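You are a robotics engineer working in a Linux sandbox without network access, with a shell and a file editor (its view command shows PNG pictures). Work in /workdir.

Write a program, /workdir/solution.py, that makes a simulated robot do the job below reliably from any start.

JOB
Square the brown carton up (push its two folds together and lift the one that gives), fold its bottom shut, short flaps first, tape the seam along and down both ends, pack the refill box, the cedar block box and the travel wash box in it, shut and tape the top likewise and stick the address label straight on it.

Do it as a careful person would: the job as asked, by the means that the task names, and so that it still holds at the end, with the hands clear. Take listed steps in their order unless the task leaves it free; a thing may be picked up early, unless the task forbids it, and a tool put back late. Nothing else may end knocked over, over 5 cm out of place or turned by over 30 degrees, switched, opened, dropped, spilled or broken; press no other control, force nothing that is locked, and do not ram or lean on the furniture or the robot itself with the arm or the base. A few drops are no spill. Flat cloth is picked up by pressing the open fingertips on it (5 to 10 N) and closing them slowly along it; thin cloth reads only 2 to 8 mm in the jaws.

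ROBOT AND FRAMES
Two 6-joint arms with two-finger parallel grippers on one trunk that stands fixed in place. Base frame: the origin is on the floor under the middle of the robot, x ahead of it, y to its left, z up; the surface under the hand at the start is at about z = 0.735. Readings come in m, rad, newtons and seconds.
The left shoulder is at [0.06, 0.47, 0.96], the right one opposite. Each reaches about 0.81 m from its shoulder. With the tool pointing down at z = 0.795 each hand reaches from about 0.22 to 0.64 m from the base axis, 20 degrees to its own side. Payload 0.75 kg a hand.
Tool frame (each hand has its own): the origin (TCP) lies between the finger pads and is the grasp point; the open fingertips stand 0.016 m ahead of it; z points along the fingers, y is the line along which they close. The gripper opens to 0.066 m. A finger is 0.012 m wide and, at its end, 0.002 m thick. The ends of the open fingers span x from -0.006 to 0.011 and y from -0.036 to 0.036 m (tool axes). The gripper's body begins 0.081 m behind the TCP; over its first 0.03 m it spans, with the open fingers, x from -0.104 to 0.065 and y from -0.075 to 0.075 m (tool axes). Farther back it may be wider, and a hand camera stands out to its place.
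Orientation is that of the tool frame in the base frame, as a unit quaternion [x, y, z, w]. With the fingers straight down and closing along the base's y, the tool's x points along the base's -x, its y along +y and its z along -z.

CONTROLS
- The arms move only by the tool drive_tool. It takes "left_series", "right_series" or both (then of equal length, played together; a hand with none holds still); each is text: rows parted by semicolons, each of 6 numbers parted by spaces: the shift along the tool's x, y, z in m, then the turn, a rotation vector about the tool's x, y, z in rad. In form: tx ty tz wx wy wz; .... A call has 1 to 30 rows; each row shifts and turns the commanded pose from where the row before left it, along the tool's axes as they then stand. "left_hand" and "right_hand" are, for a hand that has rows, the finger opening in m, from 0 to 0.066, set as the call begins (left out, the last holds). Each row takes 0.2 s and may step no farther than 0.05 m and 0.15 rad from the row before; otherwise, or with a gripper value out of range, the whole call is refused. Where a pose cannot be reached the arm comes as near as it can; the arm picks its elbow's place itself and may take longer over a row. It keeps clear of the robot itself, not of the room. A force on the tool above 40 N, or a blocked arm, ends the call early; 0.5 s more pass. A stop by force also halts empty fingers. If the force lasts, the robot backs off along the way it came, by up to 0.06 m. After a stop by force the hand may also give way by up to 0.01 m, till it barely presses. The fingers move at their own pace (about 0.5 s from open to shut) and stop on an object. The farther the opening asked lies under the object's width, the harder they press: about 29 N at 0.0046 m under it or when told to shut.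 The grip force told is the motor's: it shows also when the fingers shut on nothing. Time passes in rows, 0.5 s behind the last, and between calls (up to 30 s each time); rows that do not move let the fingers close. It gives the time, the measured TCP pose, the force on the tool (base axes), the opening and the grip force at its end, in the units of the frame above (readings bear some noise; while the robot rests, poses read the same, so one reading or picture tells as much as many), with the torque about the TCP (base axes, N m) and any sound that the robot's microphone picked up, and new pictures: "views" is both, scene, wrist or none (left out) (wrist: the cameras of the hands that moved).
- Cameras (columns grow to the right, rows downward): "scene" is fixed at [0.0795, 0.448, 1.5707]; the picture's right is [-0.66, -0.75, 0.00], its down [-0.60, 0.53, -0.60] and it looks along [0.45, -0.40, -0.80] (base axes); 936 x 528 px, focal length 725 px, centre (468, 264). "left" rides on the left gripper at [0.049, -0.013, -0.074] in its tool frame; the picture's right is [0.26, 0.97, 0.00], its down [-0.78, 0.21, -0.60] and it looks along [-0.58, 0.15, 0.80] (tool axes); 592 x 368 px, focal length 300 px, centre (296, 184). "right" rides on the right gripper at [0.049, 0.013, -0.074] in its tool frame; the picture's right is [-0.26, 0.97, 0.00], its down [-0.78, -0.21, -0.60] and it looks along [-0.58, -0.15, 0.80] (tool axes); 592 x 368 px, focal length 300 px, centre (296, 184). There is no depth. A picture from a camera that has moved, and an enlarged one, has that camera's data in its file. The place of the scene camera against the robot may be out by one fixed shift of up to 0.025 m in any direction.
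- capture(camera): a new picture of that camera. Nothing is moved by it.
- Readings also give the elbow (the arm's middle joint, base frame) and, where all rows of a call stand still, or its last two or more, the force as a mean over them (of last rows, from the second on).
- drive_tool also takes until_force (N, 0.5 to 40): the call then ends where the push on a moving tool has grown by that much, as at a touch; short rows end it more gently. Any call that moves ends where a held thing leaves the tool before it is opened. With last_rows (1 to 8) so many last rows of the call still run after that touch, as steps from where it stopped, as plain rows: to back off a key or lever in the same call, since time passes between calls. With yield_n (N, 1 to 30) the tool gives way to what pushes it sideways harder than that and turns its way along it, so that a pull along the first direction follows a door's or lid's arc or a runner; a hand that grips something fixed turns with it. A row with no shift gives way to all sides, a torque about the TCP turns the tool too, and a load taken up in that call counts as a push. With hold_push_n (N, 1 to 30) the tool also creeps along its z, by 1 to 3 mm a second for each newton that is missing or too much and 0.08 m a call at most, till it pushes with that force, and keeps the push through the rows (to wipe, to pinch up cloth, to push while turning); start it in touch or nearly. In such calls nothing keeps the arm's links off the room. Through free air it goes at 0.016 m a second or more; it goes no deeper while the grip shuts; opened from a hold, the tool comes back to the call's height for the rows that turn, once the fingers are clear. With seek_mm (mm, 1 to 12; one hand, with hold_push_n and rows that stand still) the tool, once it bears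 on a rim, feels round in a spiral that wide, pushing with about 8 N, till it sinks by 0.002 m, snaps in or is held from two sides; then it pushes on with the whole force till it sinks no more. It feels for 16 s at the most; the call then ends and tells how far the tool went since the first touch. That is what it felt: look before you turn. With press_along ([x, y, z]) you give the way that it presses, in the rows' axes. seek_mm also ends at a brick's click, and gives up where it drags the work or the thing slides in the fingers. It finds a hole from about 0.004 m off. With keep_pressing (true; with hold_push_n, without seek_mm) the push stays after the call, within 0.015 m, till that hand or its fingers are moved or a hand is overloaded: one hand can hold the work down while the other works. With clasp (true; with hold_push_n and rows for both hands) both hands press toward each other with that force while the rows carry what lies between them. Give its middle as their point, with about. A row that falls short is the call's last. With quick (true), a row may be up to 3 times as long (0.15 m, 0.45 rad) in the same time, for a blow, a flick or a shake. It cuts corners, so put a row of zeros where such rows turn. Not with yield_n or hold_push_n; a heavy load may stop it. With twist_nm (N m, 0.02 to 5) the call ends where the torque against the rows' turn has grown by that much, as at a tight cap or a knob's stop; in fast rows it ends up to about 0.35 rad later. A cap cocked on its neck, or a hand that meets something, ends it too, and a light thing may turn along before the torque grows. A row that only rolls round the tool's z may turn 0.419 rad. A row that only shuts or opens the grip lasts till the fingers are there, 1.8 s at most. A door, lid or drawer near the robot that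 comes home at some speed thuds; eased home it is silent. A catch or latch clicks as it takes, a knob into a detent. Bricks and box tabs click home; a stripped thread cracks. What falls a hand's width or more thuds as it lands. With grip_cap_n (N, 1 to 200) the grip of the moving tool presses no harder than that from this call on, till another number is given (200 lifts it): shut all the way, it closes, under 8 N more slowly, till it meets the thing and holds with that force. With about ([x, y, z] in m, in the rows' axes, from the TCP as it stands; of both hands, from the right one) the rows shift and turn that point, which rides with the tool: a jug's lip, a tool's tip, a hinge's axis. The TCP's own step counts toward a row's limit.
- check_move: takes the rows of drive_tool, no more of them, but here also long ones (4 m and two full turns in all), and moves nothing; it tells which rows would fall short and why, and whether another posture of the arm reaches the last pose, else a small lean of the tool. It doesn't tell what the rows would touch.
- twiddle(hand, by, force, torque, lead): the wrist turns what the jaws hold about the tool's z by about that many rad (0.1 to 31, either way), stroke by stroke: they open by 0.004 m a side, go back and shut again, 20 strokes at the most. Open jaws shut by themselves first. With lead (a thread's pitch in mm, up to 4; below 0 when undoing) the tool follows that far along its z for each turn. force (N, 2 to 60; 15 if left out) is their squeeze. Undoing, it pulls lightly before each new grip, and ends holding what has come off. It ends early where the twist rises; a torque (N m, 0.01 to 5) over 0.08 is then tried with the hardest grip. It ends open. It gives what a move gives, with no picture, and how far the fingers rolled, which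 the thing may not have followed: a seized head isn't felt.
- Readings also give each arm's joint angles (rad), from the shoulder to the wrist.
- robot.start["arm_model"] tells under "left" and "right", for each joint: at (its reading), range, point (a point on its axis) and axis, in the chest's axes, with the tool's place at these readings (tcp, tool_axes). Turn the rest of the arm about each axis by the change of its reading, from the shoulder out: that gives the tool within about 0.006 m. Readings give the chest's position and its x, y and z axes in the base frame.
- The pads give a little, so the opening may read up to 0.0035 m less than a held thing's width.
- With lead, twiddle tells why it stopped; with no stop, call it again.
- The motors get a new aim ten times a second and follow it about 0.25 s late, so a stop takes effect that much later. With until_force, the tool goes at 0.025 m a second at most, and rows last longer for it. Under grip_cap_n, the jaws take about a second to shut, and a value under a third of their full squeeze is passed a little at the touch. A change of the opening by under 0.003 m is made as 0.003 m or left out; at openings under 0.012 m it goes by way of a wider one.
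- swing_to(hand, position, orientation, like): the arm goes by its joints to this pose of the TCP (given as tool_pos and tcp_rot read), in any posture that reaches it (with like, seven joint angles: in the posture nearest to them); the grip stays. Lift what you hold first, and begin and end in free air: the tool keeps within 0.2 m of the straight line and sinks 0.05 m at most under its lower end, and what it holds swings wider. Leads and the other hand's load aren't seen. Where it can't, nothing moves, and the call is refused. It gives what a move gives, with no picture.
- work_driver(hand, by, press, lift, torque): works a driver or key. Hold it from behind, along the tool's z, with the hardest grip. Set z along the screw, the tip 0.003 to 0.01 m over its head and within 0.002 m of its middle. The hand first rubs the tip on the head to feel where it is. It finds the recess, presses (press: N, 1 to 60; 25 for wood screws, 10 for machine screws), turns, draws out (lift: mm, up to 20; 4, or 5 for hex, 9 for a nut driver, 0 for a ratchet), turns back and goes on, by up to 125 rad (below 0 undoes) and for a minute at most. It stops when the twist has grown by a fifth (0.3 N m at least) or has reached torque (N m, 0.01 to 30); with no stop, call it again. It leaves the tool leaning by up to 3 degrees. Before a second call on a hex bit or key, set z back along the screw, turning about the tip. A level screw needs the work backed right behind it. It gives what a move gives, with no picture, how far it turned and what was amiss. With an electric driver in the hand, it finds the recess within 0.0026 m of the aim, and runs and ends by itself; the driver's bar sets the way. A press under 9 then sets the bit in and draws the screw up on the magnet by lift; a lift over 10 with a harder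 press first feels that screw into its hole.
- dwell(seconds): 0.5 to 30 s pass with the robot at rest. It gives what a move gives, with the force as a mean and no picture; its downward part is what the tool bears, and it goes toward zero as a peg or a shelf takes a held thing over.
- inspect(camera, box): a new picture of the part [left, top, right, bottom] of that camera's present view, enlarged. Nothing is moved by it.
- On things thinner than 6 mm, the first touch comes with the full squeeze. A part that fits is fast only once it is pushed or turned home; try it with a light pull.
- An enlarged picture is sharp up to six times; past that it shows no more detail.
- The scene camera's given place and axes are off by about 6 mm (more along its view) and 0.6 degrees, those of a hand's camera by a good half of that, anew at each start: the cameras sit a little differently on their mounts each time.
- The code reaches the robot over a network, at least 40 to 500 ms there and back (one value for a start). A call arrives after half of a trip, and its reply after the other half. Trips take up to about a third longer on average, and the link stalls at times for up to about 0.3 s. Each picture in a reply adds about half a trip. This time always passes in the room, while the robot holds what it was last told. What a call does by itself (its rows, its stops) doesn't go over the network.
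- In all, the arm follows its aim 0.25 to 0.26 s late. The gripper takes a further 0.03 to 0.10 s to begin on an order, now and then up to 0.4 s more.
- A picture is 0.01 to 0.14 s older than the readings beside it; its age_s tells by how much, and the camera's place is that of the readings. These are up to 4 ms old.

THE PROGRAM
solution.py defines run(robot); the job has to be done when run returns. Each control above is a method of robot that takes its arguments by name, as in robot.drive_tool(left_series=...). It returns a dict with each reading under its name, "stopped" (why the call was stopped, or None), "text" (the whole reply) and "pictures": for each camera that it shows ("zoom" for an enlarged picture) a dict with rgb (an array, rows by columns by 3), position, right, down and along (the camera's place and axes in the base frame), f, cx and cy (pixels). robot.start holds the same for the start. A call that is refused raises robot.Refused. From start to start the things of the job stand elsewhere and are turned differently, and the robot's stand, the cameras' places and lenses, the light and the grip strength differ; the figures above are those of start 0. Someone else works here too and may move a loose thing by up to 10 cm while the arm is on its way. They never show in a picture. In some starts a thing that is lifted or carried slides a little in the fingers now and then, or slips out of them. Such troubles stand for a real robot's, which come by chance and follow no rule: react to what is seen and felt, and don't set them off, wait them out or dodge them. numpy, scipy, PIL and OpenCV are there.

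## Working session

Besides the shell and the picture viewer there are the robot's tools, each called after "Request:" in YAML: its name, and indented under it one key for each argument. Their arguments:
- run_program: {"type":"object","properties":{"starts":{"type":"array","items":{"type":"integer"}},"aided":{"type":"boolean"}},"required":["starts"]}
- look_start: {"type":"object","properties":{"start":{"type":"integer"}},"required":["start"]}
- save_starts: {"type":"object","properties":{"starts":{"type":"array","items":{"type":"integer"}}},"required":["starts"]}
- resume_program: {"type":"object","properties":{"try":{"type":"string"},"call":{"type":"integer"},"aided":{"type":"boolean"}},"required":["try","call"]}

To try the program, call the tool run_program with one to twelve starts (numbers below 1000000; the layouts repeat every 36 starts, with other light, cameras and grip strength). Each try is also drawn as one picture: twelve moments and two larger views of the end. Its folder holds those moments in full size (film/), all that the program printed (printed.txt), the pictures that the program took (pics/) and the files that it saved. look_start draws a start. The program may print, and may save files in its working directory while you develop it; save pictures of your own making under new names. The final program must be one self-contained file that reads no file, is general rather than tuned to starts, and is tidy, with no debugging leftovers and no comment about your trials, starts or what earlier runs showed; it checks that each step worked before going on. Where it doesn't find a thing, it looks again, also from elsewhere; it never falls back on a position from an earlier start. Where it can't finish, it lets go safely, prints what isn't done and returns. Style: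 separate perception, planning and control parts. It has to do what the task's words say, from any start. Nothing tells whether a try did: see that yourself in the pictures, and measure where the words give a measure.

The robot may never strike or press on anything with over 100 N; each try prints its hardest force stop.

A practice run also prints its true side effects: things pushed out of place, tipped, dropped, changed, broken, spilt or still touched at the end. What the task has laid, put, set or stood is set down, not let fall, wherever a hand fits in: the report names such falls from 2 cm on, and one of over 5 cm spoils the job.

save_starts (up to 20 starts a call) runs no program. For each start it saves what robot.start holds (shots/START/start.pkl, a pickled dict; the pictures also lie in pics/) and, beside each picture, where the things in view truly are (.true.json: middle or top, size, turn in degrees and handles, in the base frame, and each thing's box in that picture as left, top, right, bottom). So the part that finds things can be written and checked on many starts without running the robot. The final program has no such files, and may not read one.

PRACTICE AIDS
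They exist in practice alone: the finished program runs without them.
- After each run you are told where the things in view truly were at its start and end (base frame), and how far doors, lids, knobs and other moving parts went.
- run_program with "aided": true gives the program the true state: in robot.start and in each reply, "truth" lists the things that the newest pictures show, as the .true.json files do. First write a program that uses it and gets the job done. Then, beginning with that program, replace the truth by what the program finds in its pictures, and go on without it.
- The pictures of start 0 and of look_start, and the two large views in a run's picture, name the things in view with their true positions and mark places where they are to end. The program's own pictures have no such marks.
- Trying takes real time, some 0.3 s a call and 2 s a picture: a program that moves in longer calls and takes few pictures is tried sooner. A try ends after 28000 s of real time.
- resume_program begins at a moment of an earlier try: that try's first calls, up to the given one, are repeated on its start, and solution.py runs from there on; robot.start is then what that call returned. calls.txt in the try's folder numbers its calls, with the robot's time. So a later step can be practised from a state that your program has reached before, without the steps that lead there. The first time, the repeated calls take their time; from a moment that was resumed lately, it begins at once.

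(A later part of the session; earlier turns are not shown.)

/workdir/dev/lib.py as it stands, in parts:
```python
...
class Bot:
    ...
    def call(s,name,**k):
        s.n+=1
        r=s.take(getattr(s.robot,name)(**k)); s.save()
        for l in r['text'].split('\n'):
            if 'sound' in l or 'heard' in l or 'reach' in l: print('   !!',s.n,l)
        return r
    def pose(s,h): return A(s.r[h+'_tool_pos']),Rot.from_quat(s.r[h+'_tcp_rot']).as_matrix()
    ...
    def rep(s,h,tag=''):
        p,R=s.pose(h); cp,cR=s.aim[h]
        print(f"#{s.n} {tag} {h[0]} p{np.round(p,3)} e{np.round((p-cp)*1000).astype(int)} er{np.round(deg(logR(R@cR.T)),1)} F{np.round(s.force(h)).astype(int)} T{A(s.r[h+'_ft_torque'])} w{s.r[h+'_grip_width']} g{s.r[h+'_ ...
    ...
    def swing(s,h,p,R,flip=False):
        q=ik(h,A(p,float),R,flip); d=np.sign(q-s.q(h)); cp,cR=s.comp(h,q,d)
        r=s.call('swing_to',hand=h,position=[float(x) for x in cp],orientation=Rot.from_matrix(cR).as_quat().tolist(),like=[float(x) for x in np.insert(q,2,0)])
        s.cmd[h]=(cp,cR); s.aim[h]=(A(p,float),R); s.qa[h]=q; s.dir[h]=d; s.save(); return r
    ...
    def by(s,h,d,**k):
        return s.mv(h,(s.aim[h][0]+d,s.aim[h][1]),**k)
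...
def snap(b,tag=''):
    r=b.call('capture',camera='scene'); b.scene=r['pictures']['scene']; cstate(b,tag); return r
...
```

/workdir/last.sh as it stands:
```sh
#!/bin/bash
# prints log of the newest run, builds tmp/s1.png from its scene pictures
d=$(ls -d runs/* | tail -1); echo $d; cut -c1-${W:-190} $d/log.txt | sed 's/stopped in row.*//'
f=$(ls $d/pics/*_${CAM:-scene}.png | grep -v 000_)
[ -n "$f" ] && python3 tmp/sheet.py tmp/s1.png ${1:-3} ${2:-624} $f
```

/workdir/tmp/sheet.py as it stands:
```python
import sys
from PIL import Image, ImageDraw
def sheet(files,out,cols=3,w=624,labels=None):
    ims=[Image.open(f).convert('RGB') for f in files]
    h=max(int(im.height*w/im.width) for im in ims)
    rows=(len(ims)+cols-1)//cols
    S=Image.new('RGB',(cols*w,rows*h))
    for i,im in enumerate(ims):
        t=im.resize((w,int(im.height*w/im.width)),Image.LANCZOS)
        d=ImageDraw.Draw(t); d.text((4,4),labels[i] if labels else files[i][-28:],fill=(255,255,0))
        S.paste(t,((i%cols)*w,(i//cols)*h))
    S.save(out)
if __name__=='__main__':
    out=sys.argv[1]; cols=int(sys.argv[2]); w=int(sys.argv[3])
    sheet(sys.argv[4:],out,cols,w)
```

Request:
resume_program:
  try: "014_start26"
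  call: 26
  aided: true

```text
start 26: the program crashed; ended at 65 s after 19 calls; force stops 0; side effects: parcel right is still touched; parcel back is still touched; picture: runs/015_start26/film.png
truly, at the start (base frame, m): brown carton middle [0.435, 0.12, 0.737], turned -90.0 degrees; refill box middle [0.344, 0.383, 0.755], turned -164.0 degrees; brown carton inside top [0.375, 0.12, 0.813], turned -90.0 degrees; cedar block box middle [0.652, 0.31, 0.75], turned 152.0 degrees; travel wash box middle [0.649, 0.154, 0.752], turned -96.0 degrees; address label middle [0.565, -0.275, 0.81], turned -90.0 degrees; brown carton back bottom flap middle [0.331, -0.03, 0.746], turned to 0.0 degrees (shut 90.0, open 0.0); brown carton back wall middle [0.435, -0.03, 0.746], turned to 178.0 degrees (shut 90.0, open 0.0); brown carton front bottom flap middle [0.331, 0.12, 0.737], turned to 0.0 degrees (shut 90.0, open 0.0); brown carton left bottom flap middle [0.335, 0.155, 0.743], turned to 0.0 degrees (shut 90.0, open 0.0); brown carton back top flap middle [0.539, -0.03, 0.746], turned to 0.0 degrees (shut 90.0, open 0.0); brown carton left wall middle [0.435, 0.155, 0.743], turned to 2.0 degrees (shut 90.0, open 0.0); red tape gun middle [0.383, -0.316, 0.764], turned -70.0 degrees; brown carton left top flap middle [0.535, 0.155, 0.743], turned to 0.0 degrees (shut 90.0, open 0.0); brown carton front top flap middle [0.539, 0.12, 0.737], turned to 0.0 degrees (shut 90.0, open 0.0); label feeder middle [0.591, -0.275, 0.772], turned -90.0 degrees
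truly, at the end (base frame, m): brown carton middle [0.437, 0.115, 0.737], turned -93.0 degrees; refill box middle [0.344, 0.383, 0.755], turned -164.0 degrees; cedar block box middle [0.652, 0.31, 0.75], turned 152.0 degrees; travel wash box middle [0.649, 0.154, 0.752], turned -96.0 degrees; address label middle [0.565, -0.275, 0.81], turned -90.0 degrees; brown carton right wall middle [0.433, 0.034, 0.808], turned to 113.2 degrees (shut 90.0, open 0.0); brown carton back wall middle [0.44, 0.175, 0.878], turned to 66.8 degrees (shut 90.0, open 0.0); brown carton right bottom flap middle [0.333, 0.039, 0.808], turned to -0.0 degrees (shut 90.0, open 0.0); brown carton right top flap middle [0.533, 0.028, 0.808], turned to -0.0 degrees (shut 90.0, open 0.0); brown carton back bottom flap middle [0.337, 0.18, 0.878], turned to 0.0 degrees (shut 90.0, open 0.0); brown carton back top flap middle [0.544, 0.169, 0.878], turned to 0.0 degrees (shut 90.0, open 0.0); brown carton left wall middle [0.445, 0.257, 0.807], turned to 113.2 degrees (shut 90.0, open 0.0); brown carton front bottom flap middle [0.334, 0.121, 0.737], turned to 0.3 degrees (shut 90.0, open 0.0); brown carton left bottom flap middle [0.345, 0.262, 0.807], turned to 0.0 degrees (shut 90.0, open 0.0); brown carton front top flap middle [0.541, 0.11, 0.737], turned to 0.9 degrees (shut 90.0, open 0.0); brown carton left top flap middle [0.545, 0.251, 0.807], turned to 0.0 degrees (shut 90.0, open 0.0)
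truly, parts that move: brown carton back bottom flap turns from 90 (shut) to 0 (open) degrees: 0 at the start, 0 to 0 on the way, 0 at the end; brown carton back wall turns from 90 (shut) to 0 (open) degrees: 178 at the start, 66.8 to 178 on the way, 66.8 at the end; brown carton front bottom flap turns from 90 (shut) to 0 (open) degrees: 0 at the start, 0 to 0.3 on the way, 0.3 at the end; brown carton left bottom flap turns from 90 (shut) to 0 (open) degrees: 0 at the start, 0 to 0 on the way, 0 at the end; brown carton back top flap turns from 90 (shut) to 0 (open) degrees: 0 at the start, 0 to 0 on the way, 0 at the end; brown carton left wall turns from 90 (shut) to 0 (open) degrees: 2 at the start, 2 to 113.2 on the way, 113.2 at the end; brown carton left top flap turns from 90 (shut) to 0 (open) degrees: 0 at the start, 0 to 0 on the way, 0 at the end; brown carton front top flap turns from 90 (shut) to 0 (open) degrees: 0 at the start, 0 to 0.9 on the way, 0.9 at the end
Traceback (most recent call last):
  File "solution.py", line 25, in run
    step(120,150,-0*ex-4*Z)
    ~~~~^^^^^^^^^^^^^^^^^^^
  File "solution.py", line 19, in step
    b.mv('right',[str_(a) for a in np.linspace(a0,a1,7)[1:]],F=F,v=0.01); b.rep('right',a1); snap(b)
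    ~~~~^^^^^^^^^^^^^^^^^^^^^^^^^^^^^^^^^^^^^^^^^^^^^^^^^^^^^^^^^^^^^^^^
  File "/workdir/dev/lib.py", line 166, in mv
    return s.go(**{h:way,h[0]+'g':g,h[0]+'F':F},**k)
           ~~~~^^^^^^^^^^^^^^^^^^^^^^^^^^^^^^^^^^^^^
  File "/workdir/dev/lib.py", line 132, in go
    q=ikn(h,p,R,q0)
  File "/workdir/dev/lib.py", line 64, in ikn
    if q is None: raise ValueError(f'unreachable {h} {p}')
                  ^^^^^^^^^^^^^^^^^^^^^^^^^^^^^^^^^^^^^^^^
ValueError: unreachable right [0.4323 0.0935 0.8656]
```

```bash
cd /workdir && W=220 ./last.sh 4 400 | sed 's/ T\[.*//'
```

```text
runs/015_start26
[ 0.4781  0.7109  1.8538  1.8105  1.0025 -0.9718] [0.7336 0.6212 1.4217 0.8966 0.7085 0.1795] None
[ 0.4781  0.7109  1.8538 -1.3311 -1.0025  2.1698] [ 0.7336  0.6212  1.4217 -2.245  -0.7085 -2.9621] None
  #33  C[0.433, 0.115, 0.737] y-92.0 t0 bw=145.7 lw=34.3 rw=34.3
#35 70 r p[ 0.438 -0.06   0.882] e[ 11 -12   3] er[ 0.3 -0.1 -1.3] F[ -3 -14   4]
  #36  C[0.442, 0.122, 0.752] y-90.0 t8 bw=137.4 lw=42.7 rw=42.7
#37 90 r p[0.426 0.001 0.892] e[-3  1  0] er[0.3 0.6 0.3] F[-4 -6  3]
  #38  C[0.437, 0.114, 0.737] y-93.0 t0 bw=89.5 ftf=0.9 lw=90.5 rw=90.5
#40 90 r p[0.426 0.002 0.892] e[-3  3  0] er[0.2 0.7 0.2] F[ 1 -2  7]
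  #41  C[0.437, 0.114, 0.737] y-93.0 t0 bw=89.1 ftf=0.9 lw=90.9 rw=90.9
#42  r p[0.426 0.002 0.892] e[-3  3  0] er[0.3 0.9 0.1] F[ 0 -2  9]
  #43  C[0.437, 0.114, 0.737] y-93.0 t0 bw=89.1 ftf=0.9 lw=90.9 rw=90.9
STOP 
#44 120 r p[0.43  0.054 0.882] e[0 0 0] er[ 1.   0.5 -0.1] F[4 5 1]
  #45  C[0.437, 0.115, 0.737] y-93.0 t0 bw=66.8 ftf=0.9 lw=113.2 rw=113.2
```

```bash
cd /workdir && grep STOP runs/015_start26/log.txt | head -1; sed -i 's/ | sed .s\/stopped in row.*$//' last.sh; cat > solution.py <<'E'
import sys; sys.path.insert(0,'/workdir/dev')
from lib import *
def run(robot):
    b=Bot(robot,('015_start26',45))
    p,R=b.pose('right'); b.swing('right',p-0.004*R[:,2],R); b.rep('right'); snap(b)
    for i in range(3):
        b.by('right',-0.03*Y+0.006*Z,v=0.005); b.rep('right'); snap(b)
    b.by('right',-0.07*Y+0.04*Z,v=0.005); b.rep('right'); snap(b)
    b.call('dwell',seconds=10); snap(b)
E
```

```text
STOP stopped in row 10 (right hand): the held thing left the tool; the commanded pose is now the measured one
```

Request:
resume_program:
  try: "015_start26"
  call: 45
  aided: true

```text
start 26: the program ran to its end; ended at 88 s after 12 calls; force stops 0; side effects: none; picture: runs/016_start26/film.png
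truly, at the start (base frame, m): brown carton middle [0.435, 0.12, 0.737], turned -90.0 degrees; refill box middle [0.344, 0.383, 0.755], turned -164.0 degrees; brown carton inside top [0.375, 0.12, 0.813], turned -90.0 degrees; cedar block box middle [0.652, 0.31, 0.75], turned 152.0 degrees; travel wash box middle [0.649, 0.154, 0.752], turned -96.0 degrees; address label middle [0.565, -0.275, 0.81], turned -90.0 degrees; brown carton back bottom flap middle [0.331, -0.03, 0.746], turned to 0.0 degrees (shut 90.0, open 0.0); brown carton back wall middle [0.435, -0.03, 0.746], turned to 178.0 degrees (shut 90.0, open 0.0); brown carton front bottom flap middle [0.331, 0.12, 0.737], turned to 0.0 degrees (shut 90.0, open 0.0); brown carton left bottom flap middle [0.335, 0.155, 0.743], turned to 0.0 degrees (shut 90.0, open 0.0); brown carton back top flap middle [0.539, -0.03, 0.746], turned to 0.0 degrees (shut 90.0, open 0.0); brown carton left wall middle [0.435, 0.155, 0.743], turned to 2.0 degrees (shut 90.0, open 0.0); red tape gun middle [0.383, -0.316, 0.764], turned -70.0 degrees; brown carton left top flap middle [0.535, 0.155, 0.743], turned to 0.0 degrees (shut 90.0, open 0.0); brown carton front top flap middle [0.539, 0.12, 0.737], turned to 0.0 degrees (shut 90.0, open 0.0); label feeder middle [0.591, -0.275, 0.772], turned -90.0 degrees
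truly, at the end (base frame, m): brown carton middle [0.439, 0.138, 0.737], turned -93.0 degrees; refill box middle [0.344, 0.383, 0.755], turned -164.0 degrees; brown carton inside top [0.38, 0.141, 0.813], turned -93.0 degrees; cedar block box middle [0.652, 0.31, 0.75], turned 152.0 degrees; travel wash box middle [0.649, 0.154, 0.752], turned -96.0 degrees; address label middle [0.565, -0.275, 0.81], turned -90.0 degrees; brown carton right wall middle [0.431, -0.012, 0.802], turned to 59.4 degrees (shut 90.0, open 0.0); brown carton back wall middle [0.435, 0.062, 0.87], turned to 120.6 degrees (shut 90.0, open 0.0); brown carton left wall middle [0.443, 0.211, 0.804], turned to 59.4 degrees (shut 90.0, open 0.0); brown carton right bottom flap middle [0.332, -0.006, 0.802], turned to -0.0 degrees (shut 90.0, open 0.0); brown carton right top flap middle [0.531, -0.017, 0.802], turned to -0.0 degrees (shut 90.0, open 0.0); brown carton back bottom flap middle [0.332, 0.067, 0.87], turned to 0.0 degrees (shut 90.0, open 0.0); brown carton back top flap middle [0.539, 0.056, 0.87], turned to 0.0 degrees (shut 90.0, open 0.0); brown carton left bottom flap middle [0.343, 0.216, 0.804], turned to 0.0 degrees (shut 90.0, open 0.0); brown carton left top flap middle [0.543, 0.206, 0.804], turned to 0.0 degrees (shut 90.0, open 0.0); label feeder middle [0.591, -0.275, 0.772], turned -90.0 degrees
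truly, parts that move: brown carton back bottom flap turns from 90 (shut) to 0 (open) degrees: 0 at the start, 0 to 0 on the way, 0 at the end; brown carton back wall turns from 90 (shut) to 0 (open) degrees: 178 at the start, 66.8 to 178 on the way, 120.6 at the end; brown carton front bottom flap turns from 90 (shut) to 0 (open) degrees: 0 at the start, 0 to 0.3 on the way, 0.3 at the end; brown carton left bottom flap turns from 90 (shut) to 0 (open) degrees: 0 at the start, 0 to 0 on the way, 0 at the end; brown carton back top flap turns from 90 (shut) to 0 (open) degrees: 0 at the start, 0 to 0 on the way, 0 at the end; brown carton left wall turns from 90 (shut) to 0 (open) degrees: 2 at the start, 2 to 113.2 on the way, 59.4 at the end; brown carton left top flap turns from 90 (shut) to 0 (open) degrees: 0 at the start, 0 to 0 on the way, 0 at the end; brown carton front top flap turns from 90 (shut) to 0 (open) degrees: 0 at the start, 0 to 0.9 on the way, 0.9 at the end
```

```bash
cd /workdir && W=220 ./last.sh 3 560 | sed 's/ T\[.*//'
```

```text
runs/016_start26
#46  r p[0.43  0.05  0.884] e[ 0 -2 -1] er[-0.2  0.7 -0. ] F[6 6 0]
  #47  C[0.437, 0.115, 0.737] y-93.0 t0 bw=68.9 ftf=0.9 lw=111.1 rw=111.1
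#48  r p[0.428 0.022 0.892] e[-2  0  1] er[0.2 0.4 0.2] F[6 5 2]
  #49  C[0.437, 0.115, 0.737] y-93.0 t0 bw=79.9 lw=100.1 rw=100.1
#50  r p[ 0.428 -0.01   0.894] e[-2 -2 -4] er[-0.1  0.7  0.5] F[ 7  5 -1]
  #51  C[0.439, 0.133, 0.737] y-93.0 t0 bw=102.2 ftf=0.9 lw=77.8
#52  r p[ 0.427 -0.039  0.9  ] e[-3 -1 -3] er[-0.1  0.6  0.4] F[ 6  6 -1]
  #53  C[0.439, 0.138, 0.737] y-93.0 t0 bw=120.6 ftf=0.9 lw=59.4
#54  r p[ 0.427 -0.107  0.942] e[-3  1 -2] er[-0.1  0.9  0.5] F[6 4 0]
  #55  C[0.439, 0.138, 0.737] y-93.0 t0 bw=120.6 lw=59.4 rw=59.4
  #57  C[0.439, 0.138, 0.737] y-93.0 t0 bw=120.6 lw=59.4 rw=59.4
```

View /workdir/tmp/s1.png

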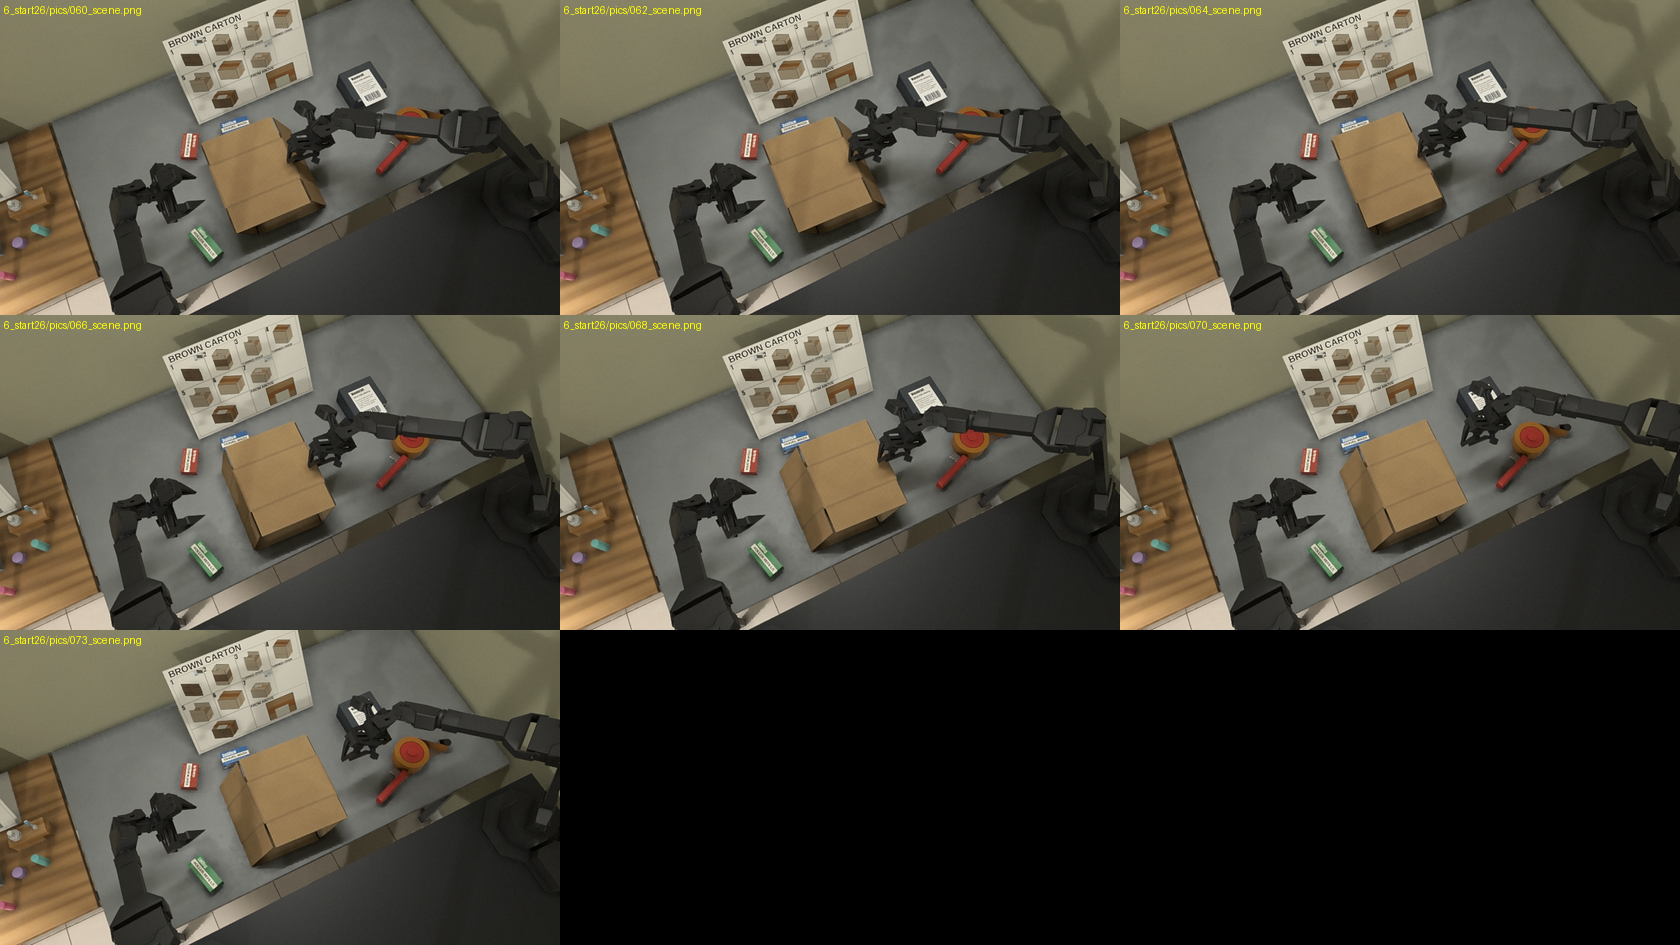

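```bash
cd /workdir && cat dev/lib.py && cat solution.py && cat last.sh && ls runs
```

```text
import numpy as np, json, pickle
from scipy.spatial.transform import Rotation as Rot
np.set_printoptions(precision=4,suppress=True,linewidth=200)
TZ=0.735
A=np.array
def unit(v):
    v=np.asarray(v,float); return v/np.linalg.norm(v)
def Rx(a): c,s=np.cos(a),np.sin(a); return A([[1,0,0],[0,c,-s],[0,s,c]])
def Ry(a): c,s=np.cos(a),np.sin(a); return A([[c,0,s],[0,1,0],[-s,0,c]])
def Rz(a): c,s=np.cos(a),np.sin(a); return A([[c,-s,0],[s,c,0],[0,0,1]])
def rv(v): return Rot.from_rotvec(v).as_matrix()
def logR(R): return Rot.from_matrix(R).as_rotvec()
rad=np.radians; deg=np.degrees
def frame(z,y=None,x=None):
    z=unit(z)
    if y is not None:
        y=np.asarray(y,float); y=unit(y-z*(y@z)); x=np.cross(y,z)
    else:
        x=np.asarray(x,float); x=unit(x-z*(x@z)); y=np.cross(z,x)
    return np.column_stack([x,y,z])
DOWN=np.diag([-1.,1,-1])
SH={'left':A([0.06,0.47,0.96]),'right':A([0.06,-0.47,0.96])}
SG={'left':-1,'right':1}
L1,A1,L2,L3=0.3059,0.1958,0.3,0.1997
QLO=A([-3.054,-1.815,0.035,-3.054,-1.8326,-3.054]); QHI=A([3.054,1.2217,3.1067,3.054,2.199,3.054])
def fk(h,q):
    s=SG[h]; R0=Rz(s*q[0])
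    e=SH[h]+R0@Ry(q[1]+A1)@A([0,0,L1]); R2=R0@Ry(q[1]+q[2]); w=e+R2[:,2]*L2
    R=R2@Rz(s*q[3])@Ry(q[4])@Rz(s*q[5])
    return w+R[:,2]*L3,R,e,w
def ik(h,p,R,flip=False):
    s=SG[h]; d=p-R[:,2]*L3-SH[h]; az=np.arctan2(d[1],d[0]); r=np.hypot(d[0],d[1]); D=np.hypot(r,d[2])
    c=(D*D-L1*L1-L2*L2)/(2*L1*L2)
    if abs(c)>1: return None
    b=np.arccos(c); a=np.arctan2(r,d[2])-np.arctan2(L2*np.sin(b),L1+L2*c)
    q1=a-A1; q2=b+A1
    M=(Rz(az)@Ry(q1+q2)).T@R
    q4=np.arccos(np.clip(M[2,2],-1,1)); q3=np.arctan2(M[1,2],M[0,2]); q5=np.arctan2(M[2,1],-M[2,0])
    if flip:
        q4=-q4; q3=(q3+2*np.pi)%(2*np.pi)-np.pi; q5=(q5+2*np.pi)%(2*np.pi)-np.pi
    return A([s*az,q1,q2,s*q3,q4,s*q5])
def proj(p,X):
    d=np.asarray(X,float)-p['position']; z=d@p['along']
    return np.stack([p['cx']+p['f']*(d@p['right'])/z,p['cy']+p['f']*(d@p['down'])/z],-1)
def ray(p,uv):
    uv=np.asarray(uv,float)
    return p['along']+np.multiply.outer((uv[...,0]-p['cx'])/p['f'],p['right'])+np.multiply.outer((uv[...,1]-p['cy'])/p['f'],p['down'])
def onz(p,uv,z):
    d=ray(p,uv); return p['position']+d*((z-p['position'][2])/d[...,2])[...,None]
def loadpic(f):
    from PIL import Image
    p={k:(A(v) if isinstance(v,list) else v) for k,v in json.load(open(f[:-4]+'.json')).items()}
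    p['rgb']=A(Image.open(f).convert('RGB')); return p
H=('left','right')
KQ=A([78,400,160,80,110,20.])
FRIC=A([4.5,12.5,8,2.8,2.2,4.5])*1e-3
def sag(h,q):
    reach=L1*np.sin(q[1]+A1)+L2*np.sin(q[1]+q[2])
    return A([0,15+52*(reach-0.45),8,0,4,0])*1e-3
def ikn(h,p,R,near):
    best=None
    for fl in (False,True):
        q=ik(h,p,R,fl)
        if q is None: raise ValueError(f'unreachable {h} {p}')
        if best is None or np.abs(q-near)[3:].sum()<np.abs(best-near)[3:].sum(): best=q
    return best
def jac(h,q):
    p,R,_,_=fk(h,q); J=np.zeros((6,6))
    for j in range(6):
        d=q.copy(); d[j]+=1e-5; p2,R2,_,_=fk(h,d); J[:,j]=np.r_[p2-p,logR(R2@R.T)]/1e-5
    return J
class Bot:
    def __init__(s,robot,state=None):
        s.robot=robot; s.r=dict(robot.start); s.truth={}; s.n=0; s.take(robot.start)
        s.scene=(robot.start.get('pictures') or {}).get('scene')
        s.aim={}; s.cmd={}; s.dir={}; s.bias={}; s.qa={}; s.hist={}; s.load={h:np.zeros(3) for h in H}
        if state:
            f,n=state; st=pickle.load(open(f'/workdir/runs/{f}/hist.pkl','rb')); s.hist={k:v for k,v in st.items() if k<=n}
            s.n=n; s.aim,s.cmd,s.dir,s.bias,s.qa,s.truth,r,s.scene,s.load=st[n]; s.r=dict(r,**s.r)
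            return
        for h in H:
            p,_=s.pose(h); q=s.qm(h,s.q(h)); s.cmd[h]=(fk(h,q-sag(h,q)*0.8)[0],DOWN); s.aim[h]=s.pose(h); s.qa[h]=q
            s.dir[h]=np.zeros(6); s.bias[h]=np.zeros(6)
    def save(s):
        import copy
        sc=s.scene and {k:v for k,v in s.scene.items() if k!='rgb'}
        s.hist[s.n]=copy.deepcopy((s.aim,s.cmd,s.dir,s.bias,s.qa,s.truth,{k:v for k,v in s.r.items() if k not in('pictures','text','truth','arm_model')},sc,s.load))
        pickle.dump(s.hist,open('hist.pkl','wb'))
    def take(s,r):
        s.r.update(r)
        for t in r.get('truth') or []: s.truth[t['name'].replace('brown carton','c')]=dict(t,at=s.n)
        return r
    def call(s,name,**k):
        s.n+=1
        r=s.take(getattr(s.robot,name)(**k)); s.save()
        for l in r['text'].split('\n'):
            if 'sound' in l or 'heard' in l or 'reach' in l: print('   !!',s.n,l)
        return r
    def pose(s,h): return A(s.r[h+'_tool_pos']),Rot.from_quat(s.r[h+'_tcp_rot']).as_matrix()
    def q(s,h): return np.delete(A(s.r[h+'_joint angles']),2)
    def qm(s,h,near=None): return ikn(h,*s.pose(h),s.q(h))
    def force(s,h): return A(s.r[h+'_wrist_force'])
    def rep(s,h,tag=''):
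        p,R=s.pose(h); cp,cR=s.aim[h]
        print(f"#{s.n} {tag} {h[0]} p{np.round(p,3)} e{np.round((p-cp)*1000).astype(int)} er{np.round(deg(logR(R@cR.T)),1)} F{np.round(s.force(h)).astype(int)} T{A(s.r[h+'_ft_torque'])} w{s.r[h+'_grip_width']} g{s.r[h+'_grasp_force']:.0f} {'STOP' if s.r['stopped'] else ''}")
    def comp(s,h,q,d,F=None):
        F=s.load[h] if F is None else F
        return fk(h,q+FRIC*d-sag(h,q)+s.bias[h]+(jac(h,q)[:3].T@F/KQ if F.any() else 0))[:2]
    def swing(s,h,p,R,flip=False):
        q=ik(h,A(p,float),R,flip); d=np.sign(q-s.q(h)); cp,cR=s.comp(h,q,d)
        r=s.call('swing_to',hand=h,position=[float(x) for x in cp],orientation=Rot.from_matrix(cR).as_quat().tolist(),like=[float(x) for x in np.insert(q,2,0)])
        s.cmd[h]=(cp,cR); s.aim[h]=(A(p,float),R); s.qa[h]=q; s.dir[h]=d; s.save(); return r
    def go(s,left=None,right=None,v=0.03,w=0.12,lg=None,rg=None,views='none',hold=0,lF=None,rF=None,**k):
        """left/right: lists of (p,R) waypoints, equal length"""
        way={h:([x] if isinstance(x,tuple) else x) for h,x in (('left',left),('right',right)) if x is not None}
        cur={h:s.aim[h] for h in way}; seq={h:[] for h in way}
        for i in range(len(next(iter(way.values())))):
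            n=1
            for h in way:
                p,R=way[h][i]; n=max(n,np.linalg.norm(p-cur[h][0])/v,np.linalg.norm(logR(cur[h][1].T@R))/w)
            n=int(np.ceil(n-1e-6))
            for h in way:
                p,R=way[h][i]; p0,R0=cur[h]; om=logR(R0.T@R)
                seq[h]+=[(p0+(p-p0)*j/n,R0@rv(om*j/n)) for j in range(1,n+1)]
                cur[h]=(A(p,float),R)
        plan={}
        for h in way:
            seq[h]+=[seq[h][-1]]*hold
            q0,d=s.qa[h],s.dir[h]; plan[h]=[]
            F0=s.load[h]; F1={'left':lF,'right':rF}[h]; F1=F0 if F1 is None else A(F1,float); s.load[h]=F1
            for i,(p,R) in enumerate(seq[h]):
                q=ikn(h,p,R,q0)
                if (q<QLO).any() or (q>QHI).any(): raise ValueError(f'limit {h} {p} {q}')
                d=np.clip(d+np.clip((q-q0)/0.002,-1,1),-1,1); q0=q
                plan[h].append(((p,R),q,d,s.comp(h,q,d,F0+(F1-F0)*(i+1)/len(seq[h]))))
        N=len(next(iter(seq.values())))
        for a in range(0,N,30):
            kw=dict(k); old={}
            for h in way:
                p0,R0=s.cmd[h]; rows=[]; old[h]=[(s.aim[h],s.qa[h],s.dir[h],s.cmd[h])]+plan[h][a:a+30]
                for _,_,_,(p,R) in plan[h][a:a+30]:
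                    rows.append(' '.join('%.6f'%x for x in np.r_[R0.T@(p-p0),logR(R0.T@R)])); p0,R0=p,R
                kw[h+'_series']='; '.join(rows); s.aim[h],s.qa[h],s.dir[h],s.cmd[h]=old[h][-1]
            if lg is not None: kw['left_hand']=lg
            if rg is not None: kw['right_hand']=rg
            r=s.call('drive_tool',views=views if a+30>=N else 'none',**kw)
            if r['stopped']:
                import re
                if 'as was asked' not in r['stopped']: print('STOP',r['stopped'])
                m=re.search(r'row (\d+)',r['stopped']); i=int(m.group(1)) if m else len(old[h])-1
                for h in way:
                    (pa,Ra),(pb,Rb)=old[h][i-1][3],old[h][i][3]; pm=s.pose(h)[0]; L=np.linalg.norm(pb-pa)
                    s.cmd[h]=(pa+(pb-pa)*((pm-pa)@(pb-pa))/L**2 if L>1e-5 else pb,Rb)
                    s.aim[h]=(pm,old[h][i][0][1]); s.qa[h]=ikn(h,*s.aim[h],s.q(h)); s.dir[h]=np.zeros(6); s.load[h]=np.zeros(3)
                s.save()
                break
        return r
    def settle(s,h,n=2,tol=0.0015):
        for i in range(n):
            if np.linalg.norm(s.pose(h)[0]-s.aim[h][0])<tol: break
            e=s.qa[h]-s.qm(h); big=np.abs(e)>0.002; same=np.sign(e)*s.dir[h]>0.5
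            s.bias[h]=s.bias[h]+np.where(big,e*np.where(same,0.9,0.6),0)
            s.dir[h]=np.where(big,np.sign(e),s.dir[h])
            s.mv(h,s.aim[h])
    def mv(s,h,way,g=None,F=None,**k):
        return s.go(**{h:way,h[0]+'g':g,h[0]+'F':F},**k)
    def by(s,h,d,**k):
        return s.mv(h,(s.aim[h][0]+d,s.aim[h][1]),**k)
    def zoom(s,X,radius,cam='scene'):
        p=s.scene
        c=proj(p,X); m=radius*p['f']/((A(X)-p['position'])@p['along'])
        b=[max(0,c[0]-m*1.3),max(0,c[1]-m*.75),min(935,c[0]+m*1.3),min(527,c[1]+m*.75)]
        return s.call('inspect',camera=cam,box=[int(x) for x in b])
import builtins
_log=open('log.txt','w') if 'runs' in __import__('os').getcwd() else None
def print(*a,**k):
    builtins.print(*a,**k,file=_log,flush=True)
def cstate(b,tag=''):
    now=b.n; o=[]
    for n,t in b.truth.items():
        if t['at']!=now: continue
        if n=='c': o.append(f"C{t['centre']} y{t['yaw']} t{t['tilt']}")
        elif n.startswith('c ') and 'now' in t and abs(t['now'])>0.3: o.append(''.join(w[0] for w in n.split()[1:])+f"={t['now']:.1f}")
    print(f'  #{b.n}',tag,' '.join(sorted(o)))
def snap(b,tag=''):
    r=b.call('capture',camera='scene'); b.scene=r['pictures']['scene']; cstate(b,tag); return r
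Z=A([0,0,1.]); X=A([1.,0,0]); Y=A([0,1.,0])
if _log is None: print=builtins.print

def tool(inw,th): return frame(inw*np.sin(rad(th))-Z*np.cos(rad(th)),x=-inw*np.cos(rad(th))-Z*np.sin(rad(th)))
def at(tip,R): return (tip-R[:,2]*0.016,R)
import sys; sys.path.insert(0,'/workdir/dev')
from lib import *
def run(robot):
    b=Bot(robot,('015_start26',45))
    p,R=b.pose('right'); b.swing('right',p-0.004*R[:,2],R); b.rep('right'); snap(b)
    for i in range(3):
        b.by('right',-0.03*Y+0.006*Z,v=0.005); b.rep('right'); snap(b)
    b.by('right',-0.07*Y+0.04*Z,v=0.005); b.rep('right'); snap(b)
    b.call('dwell',seconds=10); snap(b)
#!/bin/bash
# prints log of the newest run, builds tmp/s1.png from its scene pictures
d=$(ls -d runs/* | tail -1); echo $d; cut -c1-${W:-190} $d/log.txt
f=$(ls $d/pics/*_${CAM:-scene}.png | grep -v 000_)
[ -n "$f" ] && python3 tmp/sheet.py tmp/s1.png ${1:-3} ${2:-624} $f
002_start1
004_start5
005_start2
005_start4
006_start12
007_start26
008_start26
008_start3
009_start26
010_start26
011_start26
012_start26
013_start26
014_start26
015_start26
016_start26
```

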